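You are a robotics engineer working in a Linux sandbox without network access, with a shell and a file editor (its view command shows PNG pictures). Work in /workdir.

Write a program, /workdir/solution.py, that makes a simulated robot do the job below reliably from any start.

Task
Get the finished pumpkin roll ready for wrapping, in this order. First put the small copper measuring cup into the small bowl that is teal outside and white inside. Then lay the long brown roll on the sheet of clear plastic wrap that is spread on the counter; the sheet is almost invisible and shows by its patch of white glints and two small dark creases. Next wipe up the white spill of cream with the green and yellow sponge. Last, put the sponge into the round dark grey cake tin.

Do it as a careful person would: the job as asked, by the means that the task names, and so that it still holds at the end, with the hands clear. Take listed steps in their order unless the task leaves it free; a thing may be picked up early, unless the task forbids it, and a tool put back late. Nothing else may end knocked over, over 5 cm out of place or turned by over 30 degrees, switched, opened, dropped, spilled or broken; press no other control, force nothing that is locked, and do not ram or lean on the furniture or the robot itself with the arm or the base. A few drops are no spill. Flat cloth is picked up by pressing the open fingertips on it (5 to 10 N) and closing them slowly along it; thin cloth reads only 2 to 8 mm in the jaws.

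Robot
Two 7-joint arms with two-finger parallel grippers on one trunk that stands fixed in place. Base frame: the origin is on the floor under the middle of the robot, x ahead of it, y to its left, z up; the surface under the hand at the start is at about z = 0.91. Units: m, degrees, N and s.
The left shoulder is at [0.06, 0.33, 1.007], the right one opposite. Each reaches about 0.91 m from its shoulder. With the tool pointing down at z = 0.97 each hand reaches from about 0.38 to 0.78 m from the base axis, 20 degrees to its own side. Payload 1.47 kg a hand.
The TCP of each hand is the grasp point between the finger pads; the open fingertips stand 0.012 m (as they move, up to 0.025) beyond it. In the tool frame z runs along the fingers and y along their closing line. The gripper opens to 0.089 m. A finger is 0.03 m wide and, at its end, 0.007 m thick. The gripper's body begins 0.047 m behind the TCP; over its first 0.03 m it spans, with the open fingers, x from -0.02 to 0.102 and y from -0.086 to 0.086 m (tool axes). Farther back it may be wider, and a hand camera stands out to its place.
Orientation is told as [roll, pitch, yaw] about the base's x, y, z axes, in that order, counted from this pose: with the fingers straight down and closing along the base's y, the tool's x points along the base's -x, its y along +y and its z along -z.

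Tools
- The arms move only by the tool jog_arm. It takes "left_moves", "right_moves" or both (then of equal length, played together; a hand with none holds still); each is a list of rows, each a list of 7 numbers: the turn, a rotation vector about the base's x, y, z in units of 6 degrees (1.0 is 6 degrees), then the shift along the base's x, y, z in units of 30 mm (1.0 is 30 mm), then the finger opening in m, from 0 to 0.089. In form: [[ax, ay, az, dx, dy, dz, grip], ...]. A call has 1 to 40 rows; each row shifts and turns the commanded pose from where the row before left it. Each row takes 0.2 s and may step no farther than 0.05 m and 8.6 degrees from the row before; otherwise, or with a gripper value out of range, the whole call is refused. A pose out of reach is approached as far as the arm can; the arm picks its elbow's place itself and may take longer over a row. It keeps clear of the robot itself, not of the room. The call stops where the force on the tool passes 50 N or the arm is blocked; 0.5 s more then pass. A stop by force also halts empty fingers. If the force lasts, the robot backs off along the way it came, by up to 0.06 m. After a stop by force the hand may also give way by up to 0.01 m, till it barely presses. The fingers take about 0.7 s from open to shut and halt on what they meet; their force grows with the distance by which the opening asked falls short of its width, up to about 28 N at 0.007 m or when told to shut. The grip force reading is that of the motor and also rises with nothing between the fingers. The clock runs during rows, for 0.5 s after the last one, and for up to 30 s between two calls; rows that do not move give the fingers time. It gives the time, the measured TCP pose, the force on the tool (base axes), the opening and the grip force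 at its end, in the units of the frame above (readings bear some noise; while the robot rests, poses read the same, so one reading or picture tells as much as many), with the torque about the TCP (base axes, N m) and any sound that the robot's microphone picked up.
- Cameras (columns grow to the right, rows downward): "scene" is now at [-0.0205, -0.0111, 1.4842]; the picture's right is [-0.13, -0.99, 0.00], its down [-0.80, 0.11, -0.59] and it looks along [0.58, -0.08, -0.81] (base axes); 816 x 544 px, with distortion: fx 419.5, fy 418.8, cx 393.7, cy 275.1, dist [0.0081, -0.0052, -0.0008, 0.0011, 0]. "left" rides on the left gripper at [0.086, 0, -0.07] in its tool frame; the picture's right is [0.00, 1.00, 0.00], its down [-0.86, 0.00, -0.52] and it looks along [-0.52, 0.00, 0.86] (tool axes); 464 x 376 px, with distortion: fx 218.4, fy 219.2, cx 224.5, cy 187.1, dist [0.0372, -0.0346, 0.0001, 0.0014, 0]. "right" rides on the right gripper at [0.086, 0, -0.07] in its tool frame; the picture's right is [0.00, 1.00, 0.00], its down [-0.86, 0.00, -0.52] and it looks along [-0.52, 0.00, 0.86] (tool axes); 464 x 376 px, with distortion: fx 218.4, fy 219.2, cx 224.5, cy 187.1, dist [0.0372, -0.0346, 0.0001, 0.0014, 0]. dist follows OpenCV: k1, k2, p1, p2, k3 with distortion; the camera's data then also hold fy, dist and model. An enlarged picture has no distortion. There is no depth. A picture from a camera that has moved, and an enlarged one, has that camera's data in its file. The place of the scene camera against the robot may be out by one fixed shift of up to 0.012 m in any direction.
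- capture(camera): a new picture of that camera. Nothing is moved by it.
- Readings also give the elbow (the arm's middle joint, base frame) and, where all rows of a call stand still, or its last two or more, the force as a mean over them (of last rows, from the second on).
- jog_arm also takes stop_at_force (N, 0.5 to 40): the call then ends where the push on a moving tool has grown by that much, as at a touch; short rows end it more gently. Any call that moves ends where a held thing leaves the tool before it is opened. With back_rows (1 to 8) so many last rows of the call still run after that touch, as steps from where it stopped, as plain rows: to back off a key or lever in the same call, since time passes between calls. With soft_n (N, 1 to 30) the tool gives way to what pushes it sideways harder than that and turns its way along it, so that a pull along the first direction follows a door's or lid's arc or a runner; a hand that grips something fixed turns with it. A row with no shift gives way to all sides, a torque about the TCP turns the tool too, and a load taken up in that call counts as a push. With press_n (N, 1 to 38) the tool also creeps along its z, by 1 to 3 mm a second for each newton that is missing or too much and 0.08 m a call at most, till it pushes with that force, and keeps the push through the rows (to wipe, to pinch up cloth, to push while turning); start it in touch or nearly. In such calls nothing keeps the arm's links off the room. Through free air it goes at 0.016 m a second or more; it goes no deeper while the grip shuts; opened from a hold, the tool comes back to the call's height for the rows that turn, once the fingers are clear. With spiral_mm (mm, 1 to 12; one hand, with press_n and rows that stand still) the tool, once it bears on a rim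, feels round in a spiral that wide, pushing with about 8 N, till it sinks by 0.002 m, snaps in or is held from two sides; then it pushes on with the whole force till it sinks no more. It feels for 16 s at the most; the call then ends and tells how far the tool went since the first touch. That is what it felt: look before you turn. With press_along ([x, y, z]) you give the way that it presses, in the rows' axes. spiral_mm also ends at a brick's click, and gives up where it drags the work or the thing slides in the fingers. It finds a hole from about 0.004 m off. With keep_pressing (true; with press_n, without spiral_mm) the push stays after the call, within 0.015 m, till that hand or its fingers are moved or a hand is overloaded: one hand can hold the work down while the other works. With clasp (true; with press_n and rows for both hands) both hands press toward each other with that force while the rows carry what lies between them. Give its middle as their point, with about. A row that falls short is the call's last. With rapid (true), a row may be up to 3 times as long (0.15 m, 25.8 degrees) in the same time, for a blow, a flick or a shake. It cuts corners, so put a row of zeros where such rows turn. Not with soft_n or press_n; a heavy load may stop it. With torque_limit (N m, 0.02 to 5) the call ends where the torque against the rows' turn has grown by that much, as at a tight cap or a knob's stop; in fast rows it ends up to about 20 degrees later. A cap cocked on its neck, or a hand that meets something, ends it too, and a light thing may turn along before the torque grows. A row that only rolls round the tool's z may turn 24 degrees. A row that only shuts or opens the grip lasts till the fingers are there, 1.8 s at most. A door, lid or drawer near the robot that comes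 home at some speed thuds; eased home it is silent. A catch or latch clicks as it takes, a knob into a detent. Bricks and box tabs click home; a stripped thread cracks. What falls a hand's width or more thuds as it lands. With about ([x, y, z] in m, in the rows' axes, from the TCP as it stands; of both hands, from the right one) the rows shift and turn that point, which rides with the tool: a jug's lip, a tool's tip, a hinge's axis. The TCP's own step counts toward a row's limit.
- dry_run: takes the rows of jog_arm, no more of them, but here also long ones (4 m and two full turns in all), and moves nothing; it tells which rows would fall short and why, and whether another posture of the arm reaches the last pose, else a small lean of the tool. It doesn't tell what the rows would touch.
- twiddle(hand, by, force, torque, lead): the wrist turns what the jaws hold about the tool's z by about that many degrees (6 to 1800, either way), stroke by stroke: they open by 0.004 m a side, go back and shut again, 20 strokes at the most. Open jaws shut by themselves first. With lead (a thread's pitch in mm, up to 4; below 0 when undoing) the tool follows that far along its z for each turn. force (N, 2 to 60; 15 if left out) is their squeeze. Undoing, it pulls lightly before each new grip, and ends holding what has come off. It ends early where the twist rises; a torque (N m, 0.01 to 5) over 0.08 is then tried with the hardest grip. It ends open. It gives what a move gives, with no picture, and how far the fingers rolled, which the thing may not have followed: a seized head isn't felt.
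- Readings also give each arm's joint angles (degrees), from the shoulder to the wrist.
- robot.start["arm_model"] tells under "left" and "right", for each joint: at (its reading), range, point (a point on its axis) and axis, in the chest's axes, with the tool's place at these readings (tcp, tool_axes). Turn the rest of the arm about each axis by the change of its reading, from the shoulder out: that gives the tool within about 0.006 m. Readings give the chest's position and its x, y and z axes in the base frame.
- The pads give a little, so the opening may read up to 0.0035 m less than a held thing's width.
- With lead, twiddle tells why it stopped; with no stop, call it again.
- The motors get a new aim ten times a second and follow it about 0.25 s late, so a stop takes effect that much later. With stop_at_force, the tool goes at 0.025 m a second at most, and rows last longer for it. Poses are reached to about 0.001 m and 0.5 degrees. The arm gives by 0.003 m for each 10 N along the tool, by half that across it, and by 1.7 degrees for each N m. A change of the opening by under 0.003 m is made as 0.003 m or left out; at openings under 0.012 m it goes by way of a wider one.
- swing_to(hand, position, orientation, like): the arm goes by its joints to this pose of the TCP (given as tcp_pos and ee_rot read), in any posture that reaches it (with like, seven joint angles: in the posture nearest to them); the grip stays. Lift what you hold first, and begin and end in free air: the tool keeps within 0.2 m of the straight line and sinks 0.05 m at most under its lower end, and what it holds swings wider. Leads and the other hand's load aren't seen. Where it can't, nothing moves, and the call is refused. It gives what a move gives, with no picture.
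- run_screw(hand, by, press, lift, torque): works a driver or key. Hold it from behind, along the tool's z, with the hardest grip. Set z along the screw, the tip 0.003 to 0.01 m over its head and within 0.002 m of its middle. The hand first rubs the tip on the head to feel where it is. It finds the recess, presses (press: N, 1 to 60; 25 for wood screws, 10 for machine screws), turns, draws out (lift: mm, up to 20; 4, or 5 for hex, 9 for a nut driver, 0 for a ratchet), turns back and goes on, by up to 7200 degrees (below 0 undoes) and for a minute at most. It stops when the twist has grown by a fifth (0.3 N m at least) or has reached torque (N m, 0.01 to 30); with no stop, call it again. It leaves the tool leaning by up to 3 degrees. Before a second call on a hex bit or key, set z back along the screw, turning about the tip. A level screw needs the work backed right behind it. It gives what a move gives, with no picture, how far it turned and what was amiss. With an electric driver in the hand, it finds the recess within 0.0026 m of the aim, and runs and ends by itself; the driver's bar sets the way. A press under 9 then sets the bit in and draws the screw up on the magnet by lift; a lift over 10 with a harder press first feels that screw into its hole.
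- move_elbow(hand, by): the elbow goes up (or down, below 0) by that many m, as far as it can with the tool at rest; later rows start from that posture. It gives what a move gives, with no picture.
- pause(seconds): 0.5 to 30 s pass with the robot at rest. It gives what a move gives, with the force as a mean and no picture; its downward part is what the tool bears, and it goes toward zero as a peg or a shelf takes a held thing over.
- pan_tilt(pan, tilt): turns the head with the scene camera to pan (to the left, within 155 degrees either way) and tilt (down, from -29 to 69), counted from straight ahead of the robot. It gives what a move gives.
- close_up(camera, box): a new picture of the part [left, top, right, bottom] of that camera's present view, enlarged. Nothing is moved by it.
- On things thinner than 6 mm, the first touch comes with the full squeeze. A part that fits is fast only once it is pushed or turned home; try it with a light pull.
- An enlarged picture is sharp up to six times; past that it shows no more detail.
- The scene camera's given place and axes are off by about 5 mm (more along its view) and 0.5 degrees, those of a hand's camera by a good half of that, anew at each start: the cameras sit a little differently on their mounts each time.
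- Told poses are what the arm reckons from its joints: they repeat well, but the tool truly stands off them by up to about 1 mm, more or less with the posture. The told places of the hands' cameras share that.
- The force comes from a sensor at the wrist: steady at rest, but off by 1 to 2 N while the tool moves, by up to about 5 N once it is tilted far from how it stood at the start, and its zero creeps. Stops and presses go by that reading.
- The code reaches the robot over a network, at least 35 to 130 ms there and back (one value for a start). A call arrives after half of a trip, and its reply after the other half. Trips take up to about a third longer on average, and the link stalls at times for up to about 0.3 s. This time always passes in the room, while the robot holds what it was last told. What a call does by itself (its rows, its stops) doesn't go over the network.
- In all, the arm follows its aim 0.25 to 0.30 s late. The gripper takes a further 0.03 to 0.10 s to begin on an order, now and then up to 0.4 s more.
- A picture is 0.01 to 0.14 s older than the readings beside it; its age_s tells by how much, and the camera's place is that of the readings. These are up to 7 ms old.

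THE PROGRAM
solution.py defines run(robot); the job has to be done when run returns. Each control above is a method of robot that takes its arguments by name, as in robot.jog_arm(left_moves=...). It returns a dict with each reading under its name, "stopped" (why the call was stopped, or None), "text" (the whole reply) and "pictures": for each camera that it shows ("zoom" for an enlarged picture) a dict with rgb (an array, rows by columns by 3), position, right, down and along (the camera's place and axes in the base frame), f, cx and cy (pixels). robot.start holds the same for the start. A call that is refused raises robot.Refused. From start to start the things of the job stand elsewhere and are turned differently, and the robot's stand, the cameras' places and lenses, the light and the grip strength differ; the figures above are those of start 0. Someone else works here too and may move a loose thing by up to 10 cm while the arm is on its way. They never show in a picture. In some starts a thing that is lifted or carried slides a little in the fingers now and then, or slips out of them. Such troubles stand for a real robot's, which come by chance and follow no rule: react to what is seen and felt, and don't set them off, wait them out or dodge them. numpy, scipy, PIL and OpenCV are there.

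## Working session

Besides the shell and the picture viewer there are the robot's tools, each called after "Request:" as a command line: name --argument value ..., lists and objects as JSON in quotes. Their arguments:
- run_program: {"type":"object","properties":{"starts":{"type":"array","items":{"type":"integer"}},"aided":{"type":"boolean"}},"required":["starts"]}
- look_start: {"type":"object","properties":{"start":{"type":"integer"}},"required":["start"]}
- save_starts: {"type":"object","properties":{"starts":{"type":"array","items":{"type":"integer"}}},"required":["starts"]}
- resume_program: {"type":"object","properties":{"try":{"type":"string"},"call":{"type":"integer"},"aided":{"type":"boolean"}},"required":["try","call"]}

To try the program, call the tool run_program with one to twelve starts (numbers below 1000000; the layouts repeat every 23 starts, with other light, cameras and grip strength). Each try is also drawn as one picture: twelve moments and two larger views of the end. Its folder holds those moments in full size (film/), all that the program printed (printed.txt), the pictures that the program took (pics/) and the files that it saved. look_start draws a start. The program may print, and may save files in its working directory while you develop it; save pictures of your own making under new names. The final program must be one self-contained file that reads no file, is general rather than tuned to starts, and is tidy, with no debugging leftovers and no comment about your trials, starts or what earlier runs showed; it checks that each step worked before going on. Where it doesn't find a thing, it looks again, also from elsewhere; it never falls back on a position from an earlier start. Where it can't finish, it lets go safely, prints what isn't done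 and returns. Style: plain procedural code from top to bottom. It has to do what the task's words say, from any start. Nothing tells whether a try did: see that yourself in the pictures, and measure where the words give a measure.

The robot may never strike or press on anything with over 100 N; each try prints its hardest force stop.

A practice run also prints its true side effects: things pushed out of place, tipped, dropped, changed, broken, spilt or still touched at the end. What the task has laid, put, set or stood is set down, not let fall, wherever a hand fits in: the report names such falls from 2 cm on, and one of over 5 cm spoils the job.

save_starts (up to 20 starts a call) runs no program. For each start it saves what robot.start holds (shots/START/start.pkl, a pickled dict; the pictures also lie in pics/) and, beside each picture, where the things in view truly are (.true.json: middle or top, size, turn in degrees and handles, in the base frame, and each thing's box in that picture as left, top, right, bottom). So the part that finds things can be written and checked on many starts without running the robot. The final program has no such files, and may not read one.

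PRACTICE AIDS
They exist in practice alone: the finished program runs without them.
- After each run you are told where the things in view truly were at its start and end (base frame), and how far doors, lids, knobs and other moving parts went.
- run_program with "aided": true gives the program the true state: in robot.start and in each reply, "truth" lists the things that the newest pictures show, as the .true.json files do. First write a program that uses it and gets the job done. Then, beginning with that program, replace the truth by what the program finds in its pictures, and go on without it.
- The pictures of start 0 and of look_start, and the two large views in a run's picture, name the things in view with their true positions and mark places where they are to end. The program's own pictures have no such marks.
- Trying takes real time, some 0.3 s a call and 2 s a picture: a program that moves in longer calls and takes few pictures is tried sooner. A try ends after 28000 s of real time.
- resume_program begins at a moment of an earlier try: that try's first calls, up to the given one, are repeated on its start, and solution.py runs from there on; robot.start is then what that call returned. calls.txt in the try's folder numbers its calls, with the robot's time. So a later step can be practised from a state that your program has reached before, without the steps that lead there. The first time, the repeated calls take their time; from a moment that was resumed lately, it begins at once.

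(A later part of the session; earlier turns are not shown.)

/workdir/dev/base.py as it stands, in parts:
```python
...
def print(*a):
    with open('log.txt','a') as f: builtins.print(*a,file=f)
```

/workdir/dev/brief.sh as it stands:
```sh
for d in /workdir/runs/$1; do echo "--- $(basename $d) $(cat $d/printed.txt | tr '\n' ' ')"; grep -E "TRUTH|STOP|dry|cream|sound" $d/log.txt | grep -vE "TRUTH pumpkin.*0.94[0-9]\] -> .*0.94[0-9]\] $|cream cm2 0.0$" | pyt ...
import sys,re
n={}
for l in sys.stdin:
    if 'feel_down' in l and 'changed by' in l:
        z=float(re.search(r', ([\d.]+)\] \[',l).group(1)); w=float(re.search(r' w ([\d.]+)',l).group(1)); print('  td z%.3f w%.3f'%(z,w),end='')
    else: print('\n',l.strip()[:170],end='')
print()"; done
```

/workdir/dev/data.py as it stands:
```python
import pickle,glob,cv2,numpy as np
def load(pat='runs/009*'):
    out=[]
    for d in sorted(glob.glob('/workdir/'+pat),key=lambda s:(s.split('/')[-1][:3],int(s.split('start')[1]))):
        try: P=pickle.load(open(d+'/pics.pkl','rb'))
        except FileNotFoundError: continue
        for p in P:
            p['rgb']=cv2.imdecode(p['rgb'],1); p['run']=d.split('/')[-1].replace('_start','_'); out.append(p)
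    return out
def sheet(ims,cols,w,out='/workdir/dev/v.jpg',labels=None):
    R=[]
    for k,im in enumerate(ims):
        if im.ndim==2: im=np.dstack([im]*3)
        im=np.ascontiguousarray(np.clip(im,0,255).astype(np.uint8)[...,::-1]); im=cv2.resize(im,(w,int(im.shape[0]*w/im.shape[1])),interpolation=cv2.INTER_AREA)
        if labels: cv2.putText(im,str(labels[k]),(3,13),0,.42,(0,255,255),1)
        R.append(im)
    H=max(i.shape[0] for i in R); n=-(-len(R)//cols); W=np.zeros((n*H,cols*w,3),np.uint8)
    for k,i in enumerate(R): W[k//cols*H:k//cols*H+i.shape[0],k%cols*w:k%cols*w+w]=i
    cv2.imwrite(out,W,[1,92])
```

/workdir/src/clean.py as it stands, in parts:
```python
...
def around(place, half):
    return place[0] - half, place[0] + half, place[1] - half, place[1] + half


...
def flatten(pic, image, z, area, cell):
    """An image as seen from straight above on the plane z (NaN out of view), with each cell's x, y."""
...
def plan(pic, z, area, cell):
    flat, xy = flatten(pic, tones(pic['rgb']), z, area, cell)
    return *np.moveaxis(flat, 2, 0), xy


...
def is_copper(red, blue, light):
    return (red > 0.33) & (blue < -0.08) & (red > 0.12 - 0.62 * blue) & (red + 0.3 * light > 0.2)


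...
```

View /workdir/dev/v.jpg

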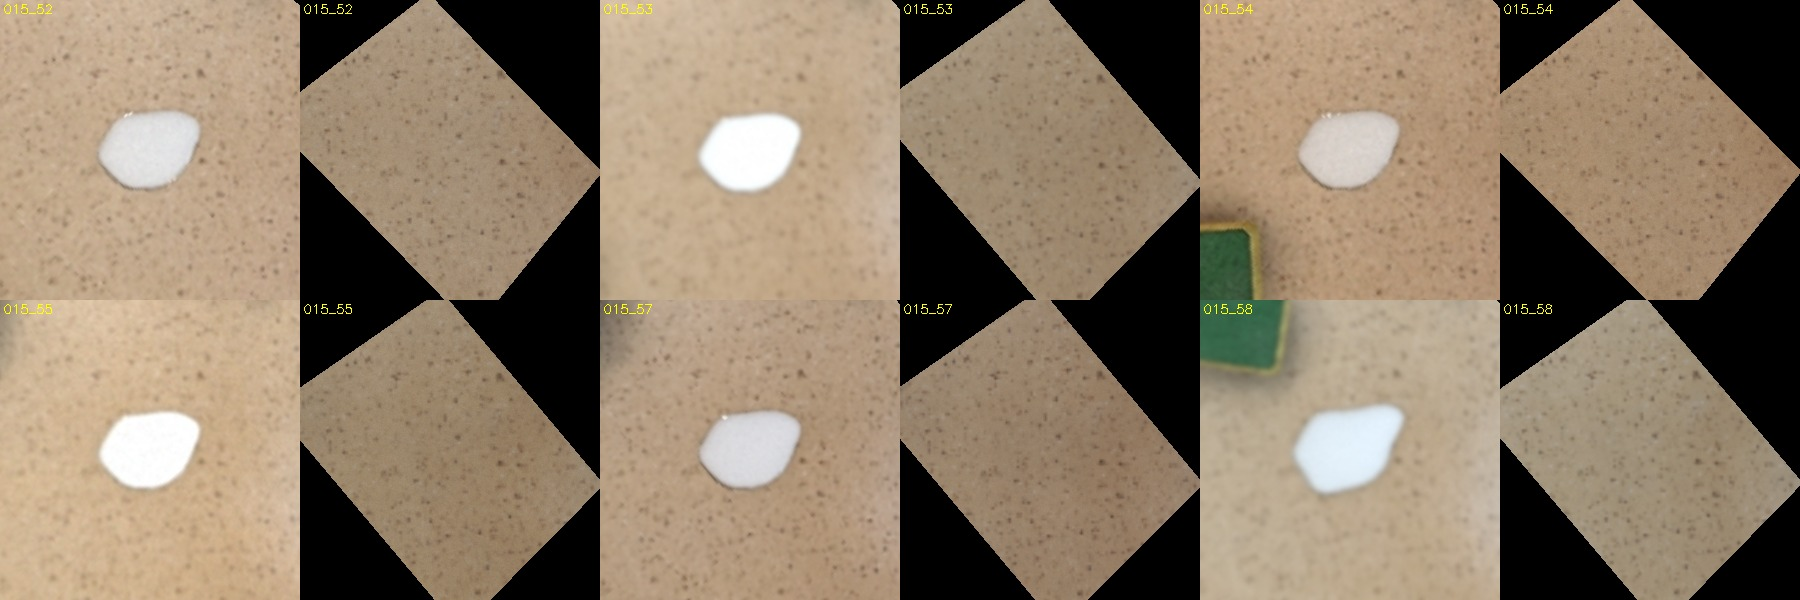

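```bash
cd /workdir/dev; python - <<'E'
import cv2,glob,numpy as np
from data import sheet
ims=[]
for s in (52,62,59):
    F=sorted(glob.glob(f'/workdir/runs/015_start{s}/film/*.png'))
    for f in (F[0],F[-1]):
        im=cv2.imread(f)[200:380,150:400,::-1]; ims.append(cv2.resize(im,None,fx=3,fy=3,interpolation=cv2.INTER_CUBIC))
sheet(ims,2,750)
E
```

```text
(no output)
```

View /workdir/dev/v.jpg

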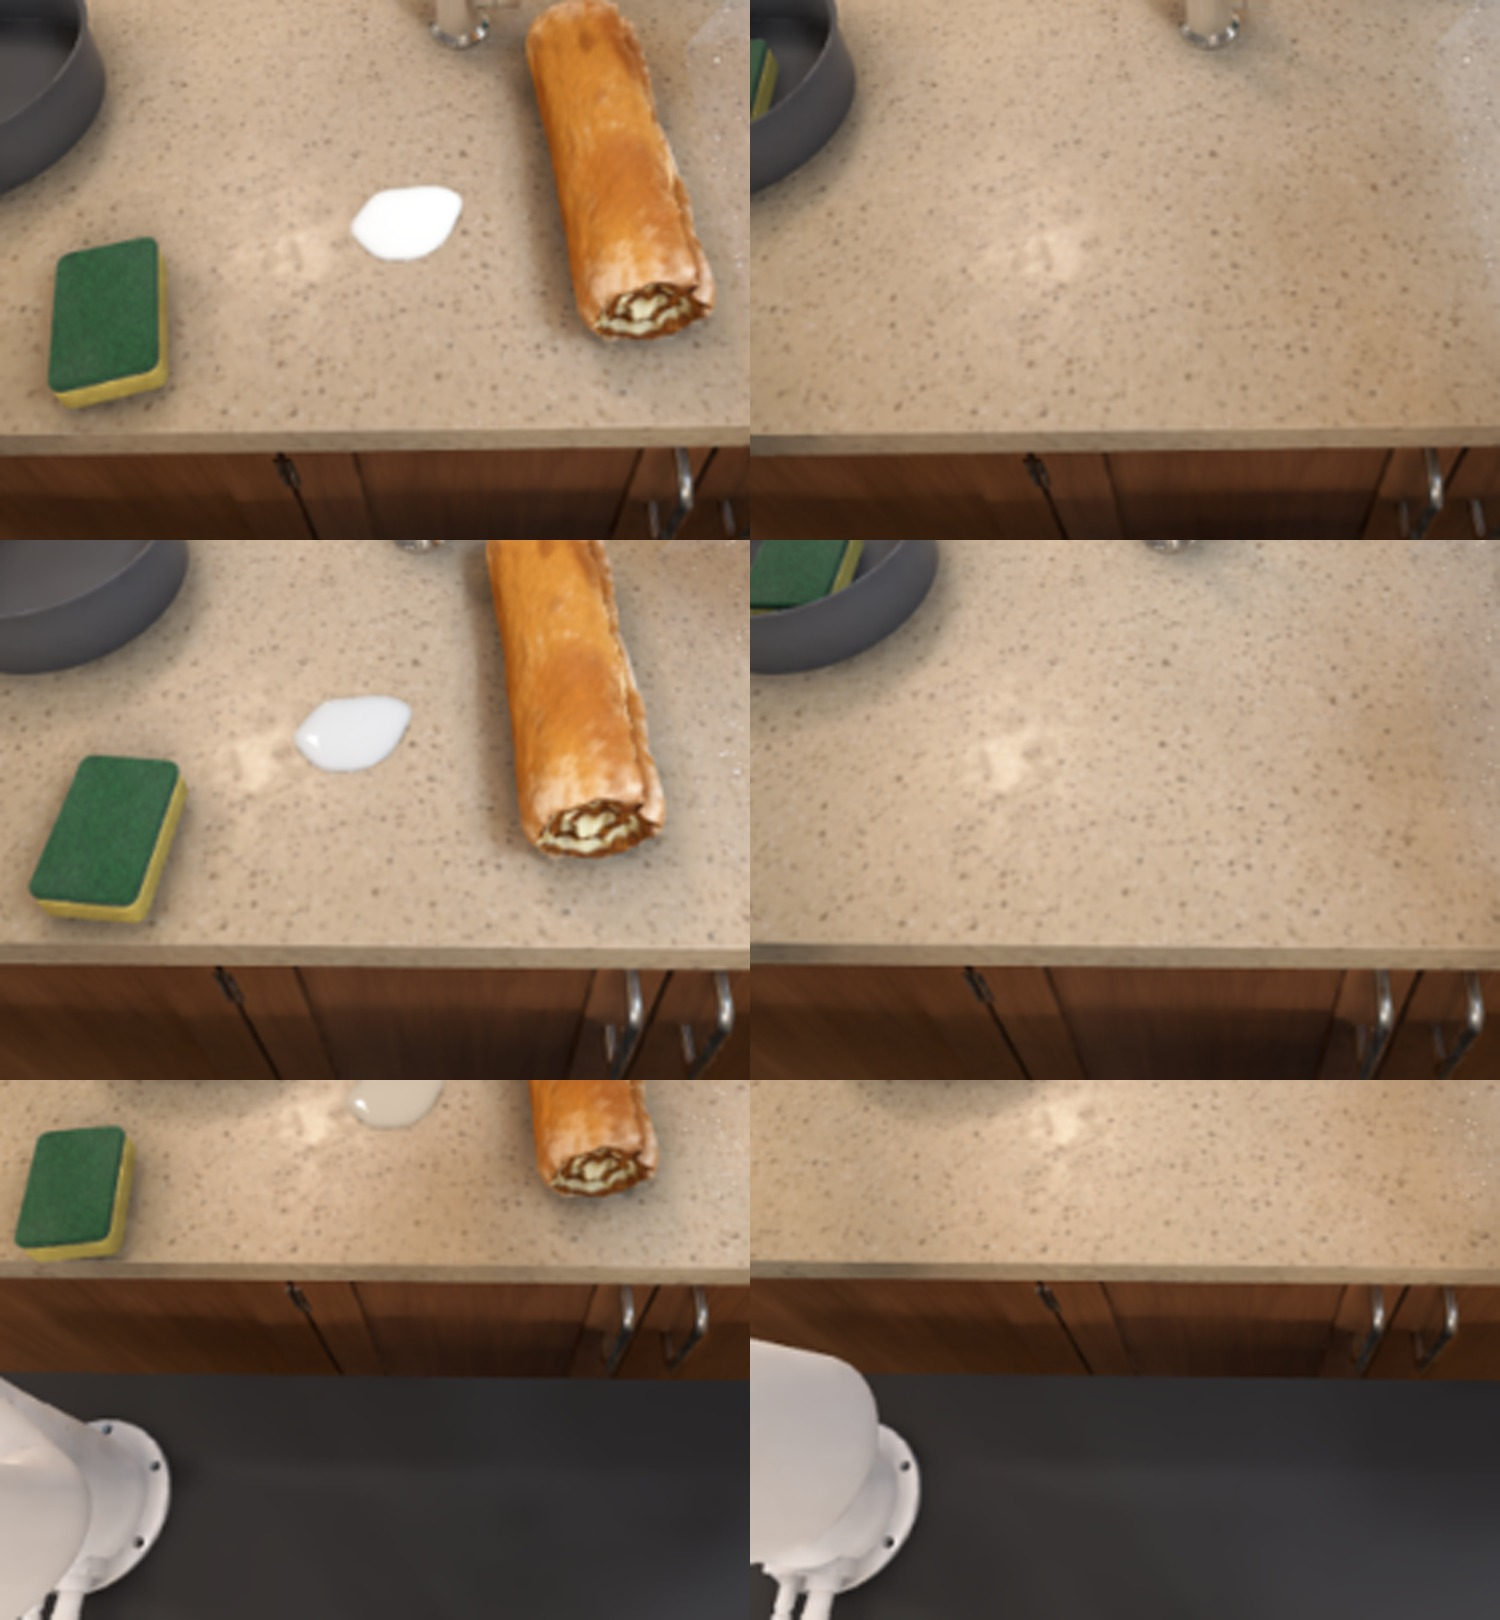

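Request:
run_program --starts '[65,66,67,68,69,1003,2011,3517,48211,70123,251877,904413]' --aided true

```text
start 65: the program ran to its end; ended at 159 s after 127 calls; force stops 0; side effects: none; picture: runs/016_start65/film.png
truly, at the start (base frame, m): copper measuring cup middle [0.467, -0.529, 0.925], turned -117.0 degrees; cereal bowl middle [0.68, -0.27, 0.944], turned -90.0 degrees; pumpkin roll middle [0.38, -0.161, 0.946]; plastic wrap sheet middle [0.425, -0.396, 0.91], its own corners [[0.245, -0.245, 0.91], [0.312, -0.495, 0.91], [0.605, -0.545, 0.91], [0.536, -0.327, 0.91]], 96% lying open; sponge middle [0.242, 0.147, 0.926]; cake tin middle [0.505, 0.215, 0.947], turned -163.0 degrees; tap lever middle [0.545, -0.093, 0.967], turned to 0.0 degrees (shut 0.0, open 55.0)
truly, at the end (base frame, m): copper measuring cup middle [0.673, -0.272, 0.933], turned -142.0 degrees; cereal bowl middle [0.68, -0.27, 0.944], turned -90.0 degrees; pumpkin roll middle [0.441, -0.403, 0.945]; plastic wrap sheet middle [0.425, -0.396, 0.91], its own corners [[0.245, -0.245, 0.91], [0.312, -0.495, 0.91], [0.605, -0.545, 0.91], [0.536, -0.327, 0.91]], 96% lying open; sponge middle [0.497, 0.219, 0.93]; cake tin middle [0.505, 0.215, 0.947], turned -163.0 degrees
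truly, parts that move: tap lever turns from 0 (shut) to 55 (open) degrees: 0 at the start, 0 to 0 on the way, 0 at the end
All four steps are done.

start 66: the program ran to its end; ended at 166 s after 125 calls; force stops 0; side effects: none; picture: runs/016_start66/film.png
truly, at the start (base frame, m): copper measuring cup middle [0.465, -0.529, 0.925], turned 100.0 degrees; cereal bowl middle [0.68, -0.27, 0.944], turned -90.0 degrees; pumpkin roll middle [0.38, -0.161, 0.946]; plastic wrap sheet middle [0.425, -0.396, 0.91], its own corners [[0.245, -0.245, 0.91], [0.312, -0.495, 0.91], [0.605, -0.545, 0.91], [0.536, -0.327, 0.91]], 96% lying open; sponge middle [0.278, 0.224, 0.926]; cake tin middle [0.424, 0.41, 0.947], turned -2.0 degrees; tap lever middle [0.545, -0.093, 0.967], turned to 0.0 degrees (shut 0.0, open 55.0)
truly, at the end (base frame, m): copper measuring cup middle [0.676, -0.263, 0.933], turned 161.0 degrees; cereal bowl middle [0.68, -0.27, 0.944], turned -90.0 degrees; pumpkin roll middle [0.444, -0.409, 0.946]; plastic wrap sheet middle [0.425, -0.396, 0.91], its own corners [[0.245, -0.245, 0.91], [0.312, -0.495, 0.91], [0.605, -0.545, 0.91], [0.536, -0.327, 0.91]], 96% lying open; sponge middle [0.417, 0.405, 0.93]; cake tin middle [0.424, 0.41, 0.947], turned -2.0 degrees
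truly, parts that move: tap lever turns from 0 (shut) to 55 (open) degrees: 0 at the start, 0 to 0 on the way, 0 at the end
All four steps are done.

start 67: the program ran to its end; ended at 161 s after 125 calls; force stops 0; side effects: none; picture: runs/016_start67/film.png
truly, at the start (base frame, m): copper measuring cup middle [0.545, -0.304, 0.925], turned -82.0 degrees; cereal bowl middle [0.68, -0.17, 0.944], turned -90.0 degrees; pumpkin roll middle [0.38, -0.061, 0.946]; plastic wrap sheet middle [0.425, -0.296, 0.91], its own corners [[0.245, -0.145, 0.91], [0.312, -0.395, 0.91], [0.605, -0.445, 0.91], [0.536, -0.227, 0.91]], 96% lying open; sponge middle [0.463, 0.171, 0.926]; cake tin middle [0.464, 0.469, 0.947], turned -51.0 degrees; tap lever middle [0.545, 0.007, 0.967], turned to 0.0 degrees (shut 0.0, open 55.0)
truly, at the end (base frame, m): copper measuring cup middle [0.691, -0.171, 0.933], turned -11.0 degrees; cereal bowl middle [0.68, -0.17, 0.944], turned -90.0 degrees; pumpkin roll middle [0.443, -0.303, 0.946]; plastic wrap sheet middle [0.425, -0.296, 0.91], its own corners [[0.245, -0.145, 0.91], [0.312, -0.395, 0.91], [0.605, -0.445, 0.91], [0.536, -0.227, 0.91]], 96% lying open; sponge middle [0.455, 0.462, 0.93]; cake tin middle [0.464, 0.469, 0.947], turned -51.0 degrees
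truly, parts that move: tap lever turns from 0 (shut) to 55 (open) degrees: 0 at the start, 0 to 0 on the way, 0 at the end
All four steps are done.

start 68: the program ran to its end; ended at 157 s after 126 calls; force stops 0; side effects: none; picture: runs/016_start68/film.png
truly, at the start (base frame, m): copper measuring cup middle [0.498, -0.423, 0.925], turned 149.0 degrees; cereal bowl middle [0.68, -0.17, 0.944], turned -90.0 degrees; pumpkin roll middle [0.38, -0.061, 0.946]; plastic wrap sheet middle [0.425, -0.296, 0.91], its own corners [[0.245, -0.145, 0.91], [0.312, -0.395, 0.91], [0.605, -0.445, 0.91], [0.536, -0.227, 0.91]], 96% lying open; sponge middle [0.256, 0.383, 0.926]; cake tin middle [0.5, 0.343, 0.947], turned 75.0 degrees; tap lever middle [0.545, 0.007, 0.967], turned to 0.0 degrees (shut 0.0, open 55.0)
truly, at the end (base frame, m): copper measuring cup middle [0.667, -0.169, 0.933], turned 170.0 degrees; cereal bowl middle [0.68, -0.17, 0.944], turned -90.0 degrees; pumpkin roll middle [0.446, -0.297, 0.946]; plastic wrap sheet middle [0.425, -0.296, 0.91], its own corners [[0.245, -0.145, 0.91], [0.312, -0.395, 0.91], [0.605, -0.445, 0.91], [0.536, -0.227, 0.91]], 96% lying open; sponge middle [0.489, 0.341, 0.93]; cake tin middle [0.5, 0.343, 0.947], turned 75.0 degrees
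truly, parts that move: tap lever turns from 0 (shut) to 55 (open) degrees: 0 at the start, 0 to 0 on the way, 0 at the end
All four steps are done.

start 69: the program ran to its end; ended at 155 s after 127 calls; force stops 0; side effects: none; picture: runs/016_start69/film.png
truly, at the start (base frame, m): copper measuring cup middle [0.52, -0.457, 0.925], turned -178.0 degrees; cereal bowl middle [0.68, -0.27, 0.944], turned -90.0 degrees; pumpkin roll middle [0.38, -0.161, 0.946]; plastic wrap sheet middle [0.425, -0.396, 0.91], its own corners [[0.245, -0.245, 0.91], [0.312, -0.495, 0.91], [0.605, -0.545, 0.91], [0.536, -0.327, 0.91]], 96% lying open; sponge middle [0.264, 0.113, 0.926]; cake tin middle [0.444, 0.269, 0.947], turned 86.0 degrees; tap lever middle [0.545, -0.093, 0.967], turned to 0.0 degrees (shut 0.0, open 55.0)
truly, at the end (base frame, m): copper measuring cup middle [0.67, -0.283, 0.933], turned -153.0 degrees; cereal bowl middle [0.68, -0.27, 0.944], turned -90.0 degrees; pumpkin roll middle [0.457, -0.406, 0.945]; plastic wrap sheet middle [0.425, -0.396, 0.91], its own corners [[0.245, -0.245, 0.91], [0.312, -0.495, 0.91], [0.605, -0.545, 0.91], [0.536, -0.327, 0.91]], 96% lying open; sponge middle [0.437, 0.267, 0.93]; cake tin middle [0.444, 0.269, 0.947], turned 86.0 degrees
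truly, parts that move: tap lever turns from 0 (shut) to 55 (open) degrees: 0 at the start, 0 to 0 on the way, 0 at the end
All four steps are done.

start 1003: the program ran to its end; ended at 82 s after 73 calls; force stops 0; side effects: copper cup was dropped, not set down; sponge was laid on the spill, not wiped over it; copper measuring cup was let fall 9 cm into its place; picture: runs/016_start1003/film.png
truly, at the start (base frame, m): copper measuring cup middle [0.56, -0.474, 0.925], turned 125.0 degrees; cereal bowl middle [0.686, -0.216, 0.944], turned -177.0 degrees; pumpkin roll middle [0.38, -0.161, 0.946]; plastic wrap sheet middle [0.425, -0.396, 0.91], its own corners [[0.245, -0.245, 0.91], [0.312, -0.495, 0.91], [0.605, -0.545, 0.91], [0.536, -0.327, 0.91]], 96% lying open; sponge middle [0.3, 0.1, 0.926]; cake tin middle [0.343, 0.266, 0.947], turned 178.0 degrees; tap lever middle [0.545, -0.093, 0.967], turned to 0.0 degrees (shut 0.0, open 55.0)
truly, at the end (base frame, m): copper measuring cup middle [0.709, -0.295, 0.936], turned 41.0 degrees; cereal bowl middle [0.686, -0.216, 0.944], turned -177.0 degrees; pumpkin roll middle [0.38, -0.161, 0.946]; plastic wrap sheet middle [0.425, -0.396, 0.91], its own corners [[0.245, -0.245, 0.91], [0.312, -0.495, 0.91], [0.605, -0.545, 0.91], [0.536, -0.327, 0.91]], 96% lying open; sponge middle [0.3, 0.1, 0.926]; cake tin middle [0.343, 0.266, 0.947], turned 178.0 degrees
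truly, parts that move: tap lever turns from 0 (shut) to 55 (open) degrees: 0 at the start, 0 to 0 on the way, 0 at the end
Stopped: the cup was not found.
Not done: cup into bowl, roll onto wrap, wiping up the spill, sponge into tin.

start 2011: the program ran to its end; ended at 161 s after 133 calls; force stops 0; side effects: none; picture: runs/016_start2011/film.png
truly, at the start (base frame, m): copper measuring cup middle [0.25, -0.317, 0.925], turned 151.0 degrees; cereal bowl middle [0.686, -0.225, 0.944], turned -90.0 degrees; pumpkin roll middle [0.38, -0.161, 0.946]; plastic wrap sheet middle [0.425, -0.396, 0.91], its own corners [[0.245, -0.245, 0.91], [0.312, -0.495, 0.91], [0.605, -0.545, 0.91], [0.536, -0.327, 0.91]], 96% lying open; sponge middle [0.244, 0.203, 0.926]; cake tin middle [0.489, 0.331, 0.947], turned -116.0 degrees; tap lever middle [0.545, -0.093, 0.967], turned to 0.0 degrees (shut 0.0, open 55.0)
truly, at the end (base frame, m): copper measuring cup middle [0.679, -0.22, 0.933], turned 166.0 degrees; cereal bowl middle [0.686, -0.225, 0.944], turned -90.0 degrees; pumpkin roll middle [0.412, -0.395, 0.946]; plastic wrap sheet middle [0.425, -0.396, 0.91], its own corners [[0.245, -0.245, 0.91], [0.312, -0.495, 0.91], [0.605, -0.545, 0.91], [0.536, -0.327, 0.91]], 96% lying open; sponge middle [0.481, 0.327, 0.93]; cake tin middle [0.489, 0.331, 0.947], turned -116.0 degrees
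truly, parts that move: tap lever turns from 0 (shut) to 55 (open) degrees: 0 at the start, 0 to 0 on the way, 0 at the end
All four steps are done.

start 3517: the program ran to its end; ended at 169 s after 129 calls; force stops 0; side effects: none; picture: runs/016_start3517/film.png
truly, at the start (base frame, m): copper measuring cup middle [0.545, -0.304, 0.925], turned -82.0 degrees; cereal bowl middle [0.68, -0.17, 0.944], turned -90.0 degrees; pumpkin roll middle [0.38, -0.061, 0.946]; plastic wrap sheet middle [0.425, -0.296, 0.91], its own corners [[0.245, -0.145, 0.91], [0.312, -0.395, 0.91], [0.605, -0.445, 0.91], [0.536, -0.227, 0.91]], 96% lying open; sponge middle [0.463, 0.171, 0.926]; cake tin middle [0.464, 0.469, 0.947], turned -51.0 degrees; tap lever middle [0.545, 0.007, 0.967], turned to 0.0 degrees (shut 0.0, open 55.0)
truly, at the end (base frame, m): copper measuring cup middle [0.694, -0.173, 0.933], turned -13.0 degrees; cereal bowl middle [0.68, -0.17, 0.944], turned -90.0 degrees; pumpkin roll middle [0.435, -0.295, 0.946]; plastic wrap sheet middle [0.425, -0.296, 0.91], its own corners [[0.245, -0.145, 0.91], [0.312, -0.395, 0.91], [0.605, -0.445, 0.91], [0.536, -0.227, 0.91]], 96% lying open; sponge middle [0.455, 0.465, 0.93]; cake tin middle [0.464, 0.469, 0.947], turned -51.0 degrees
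truly, parts that move: tap lever turns from 0 (shut) to 55 (open) degrees: 0 at the start, 0 to 0 on the way, 0 at the end
All four steps are done.

start 48211: the program ran to its end; ended at 162 s after 132 calls; force stops 0; side effects: none; picture: runs/016_start48211/film.png
truly, at the start (base frame, m): copper measuring cup middle [0.543, -0.252, 0.925], turned 80.0 degrees; cereal bowl middle [0.68, -0.22, 0.944], turned -90.0 degrees; pumpkin roll middle [0.38, -0.111, 0.946]; plastic wrap sheet middle [0.425, -0.346, 0.91], its own corners [[0.245, -0.195, 0.91], [0.312, -0.445, 0.91], [0.605, -0.495, 0.91], [0.536, -0.277, 0.91]], 96% lying open; sponge middle [0.373, 0.162, 0.926]; cake tin middle [0.361, 0.364, 0.947], turned 19.0 degrees; tap lever middle [0.545, -0.043, 0.967], turned to 0.0 degrees (shut 0.0, open 55.0)
truly, at the end (base frame, m): copper measuring cup middle [0.69, -0.214, 0.933], turned 39.0 degrees; cereal bowl middle [0.68, -0.22, 0.944], turned -90.0 degrees; pumpkin roll middle [0.442, -0.339, 0.945]; plastic wrap sheet middle [0.425, -0.346, 0.91], its own corners [[0.245, -0.195, 0.91], [0.312, -0.445, 0.91], [0.605, -0.495, 0.91], [0.536, -0.277, 0.91]], 96% lying open; sponge middle [0.355, 0.363, 0.93]; cake tin middle [0.361, 0.364, 0.947], turned 19.0 degrees
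truly, parts that move: tap lever turns from 0 (shut) to 55 (open) degrees: 0 at the start, 0 to 0 on the way, 0 at the end
All four steps are done.

start 70123: the program ran to its end; ended at 177 s after 145 calls; force stops 0; side effects: none; picture: runs/016_start70123/film.png
truly, at the start (base frame, m): copper measuring cup middle [0.467, -0.529, 0.925], turned -117.0 degrees; cereal bowl middle [0.68, -0.27, 0.944], turned -90.0 degrees; pumpkin roll middle [0.38, -0.161, 0.946]; plastic wrap sheet middle [0.425, -0.396, 0.91], its own corners [[0.245, -0.245, 0.91], [0.312, -0.495, 0.91], [0.605, -0.545, 0.91], [0.536, -0.327, 0.91]], 96% lying open; sponge middle [0.242, 0.147, 0.926]; cake tin middle [0.505, 0.215, 0.947], turned -163.0 degrees; tap lever middle [0.545, -0.093, 0.967], turned to 0.0 degrees (shut 0.0, open 55.0)
truly, at the end (base frame, m): copper measuring cup middle [0.685, -0.275, 0.933], turned -20.0 degrees; cereal bowl middle [0.68, -0.27, 0.944], turned -90.0 degrees; pumpkin roll middle [0.443, -0.358, 0.945]; plastic wrap sheet middle [0.425, -0.396, 0.91], its own corners [[0.245, -0.245, 0.91], [0.312, -0.495, 0.91], [0.605, -0.545, 0.91], [0.536, -0.327, 0.91]], 96% lying open; sponge middle [0.498, 0.221, 0.93]; cake tin middle [0.505, 0.215, 0.947], turned -163.0 degrees
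truly, parts that move: tap lever turns from 0 (shut) to 55 (open) degrees: 0 at the start, 0 to 0 on the way, 0 at the end
All four steps are done.

start 251877: the program ran to its end; ended at 159 s after 125 calls; force stops 0; side effects: none; picture: runs/016_start251877/film.png
truly, at the start (base frame, m): copper measuring cup middle [0.511, -0.33, 0.925], turned 21.0 degrees; cereal bowl middle [0.7, -0.421, 0.944], turned 76.0 degrees; pumpkin roll middle [0.38, -0.161, 0.946]; plastic wrap sheet middle [0.425, -0.396, 0.91], its own corners [[0.245, -0.245, 0.91], [0.312, -0.495, 0.91], [0.605, -0.545, 0.91], [0.536, -0.327, 0.91]], 96% lying open; sponge middle [0.259, 0.232, 0.926]; cake tin middle [0.449, 0.375, 0.947], turned 12.0 degrees; tap lever middle [0.545, -0.093, 0.967], turned to 0.0 degrees (shut 0.0, open 55.0)
truly, at the end (base frame, m): copper measuring cup middle [0.708, -0.413, 0.933], turned 17.0 degrees; cereal bowl middle [0.7, -0.421, 0.944], turned 76.0 degrees; pumpkin roll middle [0.443, -0.403, 0.946]; plastic wrap sheet middle [0.425, -0.396, 0.91], its own corners [[0.245, -0.245, 0.91], [0.312, -0.495, 0.91], [0.605, -0.545, 0.91], [0.536, -0.327, 0.91]], 96% lying open; sponge middle [0.439, 0.372, 0.93]; cake tin middle [0.449, 0.375, 0.947], turned 12.0 degrees
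truly, parts that move: tap lever turns from 0 (shut) to 55 (open) degrees: 0 at the start, 0 to 0 on the way, 0 at the end
All four steps are done.

start 904413: the program ran to its end; ended at 162 s after 130 calls; force stops 0; side effects: none; picture: runs/016_start904413/film.png
truly, at the start (base frame, m): copper measuring cup middle [0.448, -0.394, 0.925], turned -36.0 degrees; cereal bowl middle [0.657, -0.142, 0.944], turned 71.0 degrees; pumpkin roll middle [0.38, -0.161, 0.946]; plastic wrap sheet middle [0.425, -0.396, 0.91], its own corners [[0.245, -0.245, 0.91], [0.312, -0.495, 0.91], [0.605, -0.545, 0.91], [0.536, -0.327, 0.91]], 96% lying open; sponge middle [0.264, 0.171, 0.926]; cake tin middle [0.495, 0.302, 0.947], turned 160.0 degrees; tap lever middle [0.545, -0.093, 0.967], turned to 0.0 degrees (shut 0.0, open 55.0)
truly, at the end (base frame, m): copper measuring cup middle [0.668, -0.146, 0.933], turned -11.0 degrees; cereal bowl middle [0.657, -0.142, 0.944], turned 71.0 degrees; pumpkin roll middle [0.447, -0.405, 0.946]; plastic wrap sheet middle [0.425, -0.396, 0.91], its own corners [[0.245, -0.245, 0.91], [0.312, -0.495, 0.91], [0.605, -0.545, 0.91], [0.536, -0.327, 0.91]], 96% lying open; sponge middle [0.493, 0.302, 0.93]; cake tin middle [0.495, 0.302, 0.947], turned 160.0 degrees
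truly, parts that move: tap lever turns from 0 (shut) to 55 (open) degrees: 0 at the start, 0 to 0 on the way, 0 at the end
All four steps are done.
```

```bash
cd /workdir; cut -c1-200 runs/016_start1003/log.txt | sed -n '/== put_cup/,$p' | head -75; sh dev/brief.sh '016*'; grep "   wrap" runs/016_start70123/log.txt runs/016_start69/log.txt
```

```text
== put_cup_in_bowl
8 13.9 look_at/travel r [0.561, -0.243, 1.186] [0, 31, -170] F [-0.2, 0.1, 0.6] w 0.0888 0.0  
   see bowl {'xy': [0.686, -0.216], 'score': 0.922} err [0.2 0.2]
10 15.8 look_at/travel r [0.466, -0.454, 1.191] [0, 26, 163] F [0.2, 0.5, 0.4] w 0.0888 0.1  
   see cup {'xy': [0.566, -0.481], 'score': 0.74, 'yaw': 125.0, 'upright': 1.0} err [0.3 0.1]
14 18.0 reach_round/come_down_to r [0.566, -0.481, 1.031] [0, 15, 155] F [0.1, 0.0, 0.3] w 0.0888 0.0  
   see cup {'xy': [0.565, -0.481], 'score': 0.892, 'yaw': 125.0, 'upright': 1.0} err [-0.2  0.1]
18 19.0 reach_round/home_in r [0.565, -0.481, 1.03] [0, 15, 155] F [-0.1, -0.3, 0.0] w 0.0888 0.1  
19 20.0 reach_round/set_height r [0.564, -0.481, 0.994] [0, 15, 155] F [-0.1, -0.2, 0.4] w 0.0799 0.0  
20 24.0 feel_down/set_height r [0.565, -0.481, 0.944] [0, 15, 155] F [0.4, -0.1, 0.1] w 0.0799 0.1  
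21 26.2 g/put_cup_in_bowl/set_fingers r [0.565, -0.481, 0.944] [0, 15, 155] F [0.3, -0.1, 0.2] w 0.0552 19.2  
   TRUTH copper measuring cup [0.559, -0.473, 0.927] -> [0.698, -0.298, 0.939] 70
23 28.7 put_cup_in_bowl/set_down_in r [0.616, -0.37, 1.051] [0, 17, 170] F [-0.2, 0.0, 0.2] w 0.0448 0.1 STOP stopped in row 11 (right hand): the held thing left the tool; the commanded pose is now th
   TRUTH copper measuring cup [0.698, -0.298, 0.939] -> [0.709, -0.295, 0.936] 73
24 29.7 still_held/release/set_fingers r [0.616, -0.37, 1.052] [0, 17, 170] F [0.1, -0.1, 0.1] w 0.0547 0.0  
25 30.5 release/set_height r [0.616, -0.37, 1.052] [0, 17, 170] F [0.1, -0.3, 0.0] w 0.0547 0.1  
26 31.6 still_held/release/set_fingers r [0.616, -0.37, 1.052] [0, 17, 170] F [0.1, -0.2, 0.0] w 0.0888 0.1  
28 33.2 travel/rise r [0.616, -0.37, 1.18] [0, 17, 170] F [0.3, 0.0, -0.5] w 0.0888 0.0  
29 34.8 look_at/travel r [0.543, -0.241, 1.185] [0, 31, -170] F [0.1, 0.0, 0.1] w 0.0888 0.0  
   see bowl {'xy': [0.685, -0.214], 'score': 0.927} err [-0.6  1.8]
   see cup None 
32 35.8 look_at/travel r [0.542, -0.241, 1.185] [0, 31, -170] F [0.2, -0.3, 0.2] w 0.0888 0.1  
   see bowl {'xy': [0.685, -0.215], 'score': 0.929} err [-1.3  0.8]
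34 37.7 look_at/travel r [0.461, -0.45, 1.191] [0, 24, 163] F [0.4, 0.0, 0.3] w 0.0888 0.0  
   see cup {'xy': [0.72, -0.311], 'score': 0.126, 'yaw': 0.0, 'upright': 0.0} err [17.4 -9.9]
36 39.4 survey/park r [0.42, -0.363, 1.33] [0, 10, 180] F [0.1, -0.3, 0.1] w 0.0888 0.0  
   see cup {'xy': [0.701, -0.315], 'score': 0.379, 'yaw': -45.0, 'upright': 0.0} err [ -1.4 -14.3]
   see cup None 
   see cup None 
40 42.0 look_at/travel r [0.556, -0.318, 1.186] [0, 31, -179] F [0.2, -0.2, 0.1] w 0.0888 0.0  
   see cup {'xy': [0.673, -0.316], 'score': 0.051, 'yaw': 0.0, 'upright': 0.0} err [-28.9 -15.3]
42 43.6 reach_round/find/guesses r [0.555, -0.318, 1.186] [0, 31, -179] F [0.3, -0.2, 0.2] w 0.0888 0.1  
   see cup {'xy': [0.705, -0.313], 'score': 0.36, 'yaw': -47.291, 'upright': 0.0} err [  2.5 -11.7]
44 44.6 look_at/travel r [0.56, -0.316, 1.186] [0, 31, -178] F [0.2, -0.2, 0.3] w 0.0888 0.0  
   see cup {'xy': [0.669, -0.31], 'score': 0.057, 'yaw': 0.0, 'upright': 0.0} err [-33.1  -9.3]
46 46.8 reach_round/find/guesses r [0.56, -0.316, 1.186] [0, 31, -178] F [0.2, -0.2, 0.1] w 0.0888 0.1  
   see cup {'xy': [0.99, 0.605], 'score': 0.105, 'yaw': 39.806, 'upright': 0.0} err [287.8 905.6]
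48 48.5 reach_round/find/guesses r [0.56, -0.316, 1.186] [0, 31, -178] F [0.1, -0.1, 0.2] w 0.0888 0.1  
   see cup {'xy': [0.703, -0.317], 'score': 0.304, 'yaw': -53.13, 'upright': 0.0} err [  0.7 -16.2]
50 49.5 look_at/travel r [0.558, -0.319, 1.186] [0, 31, -179] F [0.2, 0.0, 0.2] w 0.0888 0.0  
   see cup None 
52 51.7 look_at/travel r [0.499, -0.443, 1.186] [0, 31, 166] F [0.2, -0.2, 0.2] w 0.0888 0.1  
   see cup {'xy': [0.711, -0.301], 'score': 0.164, 'yaw': 0.0, 'upright': 0.0} err [9.  0.1]
54 54.1 look_at/travel r [0.372, -0.485, 1.219] [0, 1, 154] F [0.3, -0.1, 0.0] w 0.0888 0.1  
   see cup None 
56 56.7 look_at/travel r [0.501, -0.2, 1.185] [0, 31, -163] F [0.0, 0.1, 0.0] w 0.0888 0.0  
   see cup None 
58 61.0 look_at/travel r [0.292, -0.693, 1.188] [0, 28, 122] F [0.3, -0.4, 0.3] w 0.0888 0.1  
   see cup None 
60 65.3 look_at/travel r [0.364, -0.158, 1.218] [0, 2, -150] F [0.3, 0.2, -0.2] w 0.0888 0.1  
   see cup None 
62 68.3 look_at/travel r [0.528, 0.066, 1.186] [0, 31, -140] F [0.0, 0.0, 0.1] w 0.0888 0.0  
   see cup None 
64 70.3 look_at/travel r [0.288, 0.042, 1.188] [0, 30, -122] F [0.2, -0.1, -0.3] w 0.0888 0.0  
   see cup None 
66 73.5 travel/park r [0.42, -0.363, 1.33] [0, 10, 180] F [0.3, -0.4, 0.0] w 0.0888 0.0  
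67 75.3 look_at/travel l [0.499, 0.443, 1.185] [0, 31, -166] F [-0.5, -0.7, -0.6] w 0.0888 0.0  
   see cup None 
69 77.0 look_at/travel l [0.371, 0.485, 1.219] [0, 2, -154] F [0.1, -0.1, 0.0] w 0.0888 0.0  
   see cup None 
71 78.8 look_at/travel l [0.292, 0.693, 1.188] [0, 27, -123] F [-0.1, 0.1, -1.0] w 0.0888 0.1  
   see cup None 
73 82.2 clear_hands/park l [0.42, 0.364, 1.331] [0, 10, -180] F [0.0, -0.3, -0.1] w 0.0888 0.0  
--- 016_start1003 Stopped: the cup was not found. Not done: cup into bowl, roll onto wrap, wiping up the spill, sponge into tin. 

 TRUTH copper measuring cup [0.559, -0.473, 0.927] -> [0.698, -0.298, 0.939] 70
 23 28.7 put_cup_in_bowl/set_down_in r [0.616, -0.37, 1.051] [0, 17, 170] F [-0.2, 0.0, 0.2] w 0.0448 0.1 STOP stopped in row 11 (right hand): the held thing left the tool
 TRUTH copper measuring cup [0.698, -0.298, 0.939] -> [0.709, -0.295, 0.936] 73
--- 016_start2011 All four steps are done. 
  td z0.952 w0.055  td z0.956 w0.089  td z0.963 w0.056  td z0.949 w0.049  td z0.954 w0.048
--- 016_start251877 All four steps are done. 
  td z0.952 w0.054
 TRUTH copper measuring cup [0.708, -0.413, 0.94] -> [0.708, -0.413, 0.933] 0  td z0.964 w0.055  td z0.949 w0.049  td z0.953 w0.049
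--- 016_start3517 All four steps are done. 
  td z0.950 w0.053  td z0.957 w0.089  td z0.950 w0.089  td z0.962 w0.055  td z0.950 w0.046  td z0.955 w0.046
--- 016_start48211 All four steps are done. 
  td z0.953 w0.056  td z0.957 w0.089  td z0.950 w0.089  td z0.964 w0.056  td z0.949 w0.049  td z0.954 w0.049
--- 016_start65 All four steps are done. 
  td z0.954 w0.056  td z0.959 w0.089  td z0.948 w0.089  td z0.969 w0.056  td z0.951 w0.045  td z0.955 w0.045
--- 016_start66 All four steps are done. 
  td z0.952 w0.055  td z0.963 w0.055  td z0.948 w0.049  td z0.953 w0.049
--- 016_start67 All four steps are done. 
  td z0.968 w0.056  td z0.964 w0.056  td z0.949 w0.049  td z0.954 w0.049
--- 016_start68 All four steps are done. 
  td z0.952 w0.056  td z0.963 w0.056
 92 dry first_in_reach left hand would fall short: row 1, 2 (row 1: the arm would meet the robot's body; short by 0.041 m and 21.0 de  td z0.949 w0.049  td z0.954 w0.049
--- 016_start69 All four steps are done. 
  td z0.953 w0.054  td z0.954 w0.089  td z0.962 w0.056  td z0.949 w0.048  td z0.955 w0.048
--- 016_start70123 All four steps are done. 
  td z0.954 w0.055  td z0.956 w0.089  td z0.948 w0.089
 TRUTH pumpkin roll [0.38, -0.161, 0.975] -> [0.445, -0.368, 0.947]
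 77 92.3 lay_roll_on_wrap/carry r [0.454, -0.394, 1.007] [-1, 10, -174] F [-0.8, 0.8, 2.2] w 0.0543 1.4 STOP stopped in row 18 (right hand): the held thing left the tool;   td z0.992 w0.054  td z0.950 w0.048  td z0.954 w0.048
--- 016_start904413 All four steps are done. 
  td z0.954 w0.055  td z0.954 w0.089  td z0.960 w0.055  td z0.949 w0.045  td z0.955 w0.045
runs/016_start70123/log.txt:   wrap 533 (array([ 0.453, -0.403]), np.float64(0.085))
runs/016_start70123/log.txt:   wrap 1148 (array([ 0.459, -0.406]), np.float64(0.093))
runs/016_start70123/log.txt:   wrap 551 (array([ 0.453, -0.388]), np.float64(0.121))
runs/016_start70123/log.txt:   wrap 1039 (array([ 0.449, -0.388]), np.float64(0.125))
runs/016_start69/log.txt:   wrap 1002 (array([ 0.468, -0.392]), np.float64(0.1))
runs/016_start69/log.txt:   wrap 1923 (array([ 0.457, -0.407]), np.float64(0.101))
runs/016_start69/log.txt:   wrap 919 (array([ 0.458, -0.39 ]), np.float64(0.09))
runs/016_start69/log.txt:   wrap 1816 (array([ 0.451, -0.398]), np.float64(0.103))
```

View /workdir/runs/016_start1003/film.png

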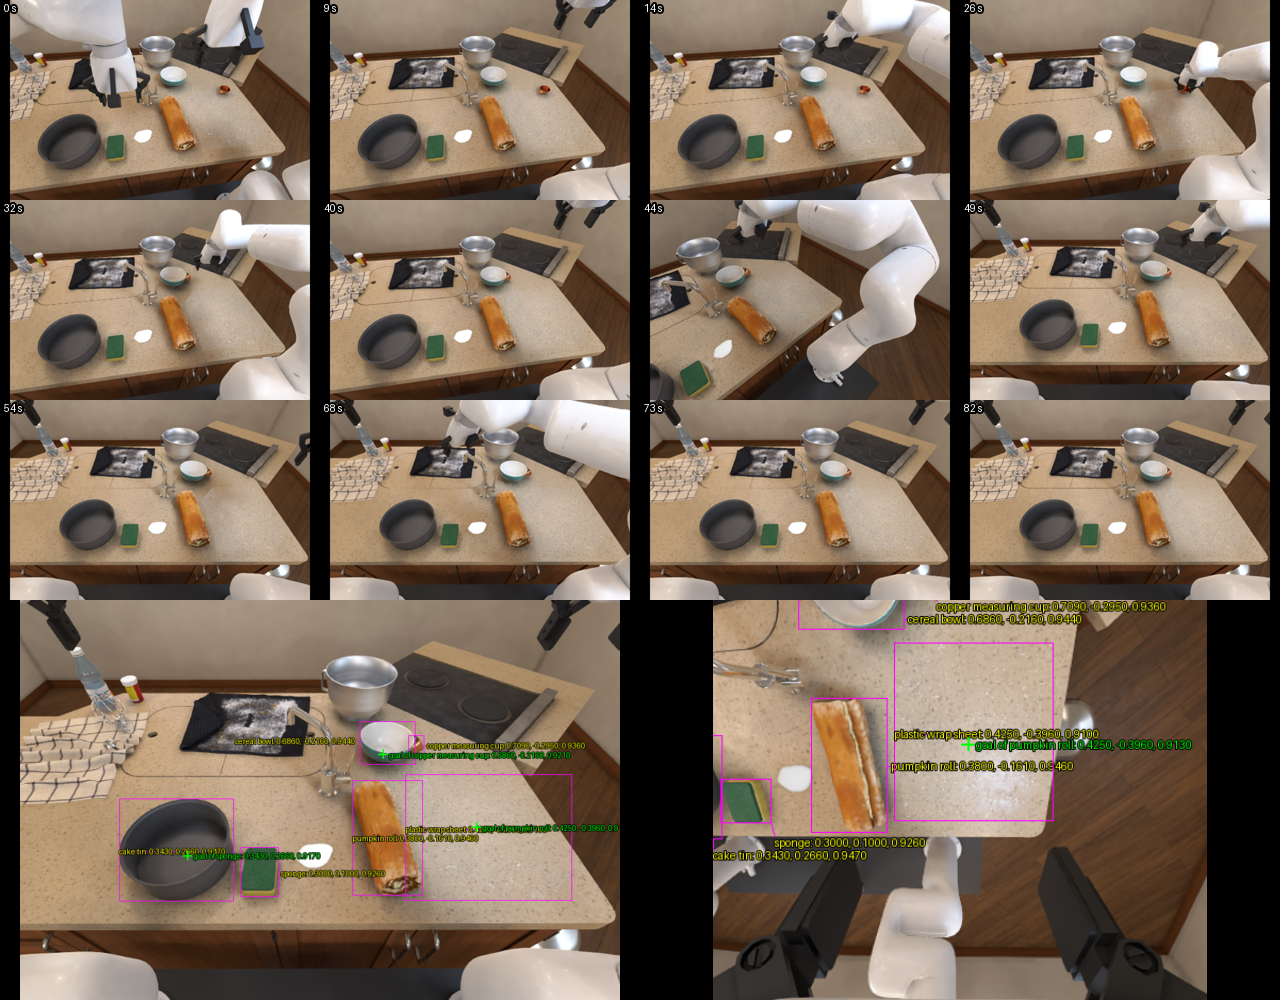

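```bash
cd /workdir/dev; cat > t9.py <<'E'
from ev import *
P=[p for p in load('runs/016_start1003') if p['n']>23]
ims=[];lab=[]
for p in P[:16]:
    c=np.array([.709,-.295])
    f,_=V.flatten(p,p['rgb'].astype(np.float32),V.TOP+.025,V.around(c,.11),.001)
    if np.isnan(f).mean()>.5: continue
    red,blue,light,xy=V.plan(p,V.TOP+.025,V.around(c,.11),.001)
    f=np.nan_to_num(f); m=V.is_copper(red,blue,light)
    ims.append(np.vstack([f[::-1,::-1],np.dstack([m[::-1,::-1]*255]*3)])); lab.append('%d %s'%(p['n'],p['cam']))
sheet(ims[:9],9,220,labels=lab)
print([t for k,t in P[-1]['all'].items() if 'cup' in k or 'bowl' in k])
E
python t9.py
```

```text
[{'name': 'copper measuring cup', 'centre': [0.709, -0.295, 0.936], 'size': [0.074, 0.056, 0.03], 'yaw': 41.0, 'tilt': 73, 'foot_top_z': [0.896, 0.975]}, {'name': 'cereal bowl', 'centre': [0.686, -0.216, 0.944], 'size': [0.15, 0.148, 0.068], 'yaw': -177.0, 'tilt': 0, 'foot_top_z': [0.91, 0.978]}, {'name': 'steel handled bowl', 'centre': [0.922, -0.151, 0.984], 'size': [0.241, 0.211, 0.147], 'yaw': 70.0, 'tilt': 0, 'foot_top_z': [0.91, 1.057]}, {'name': 'small clear cup', 'centre': [0.805, 0.583, 0.937], 'size': [0.061, 0.046, 0.033], 'yaw': -45.0, 'tilt': 79, 'foot_top_z': [0.9, 0.974]}]
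```

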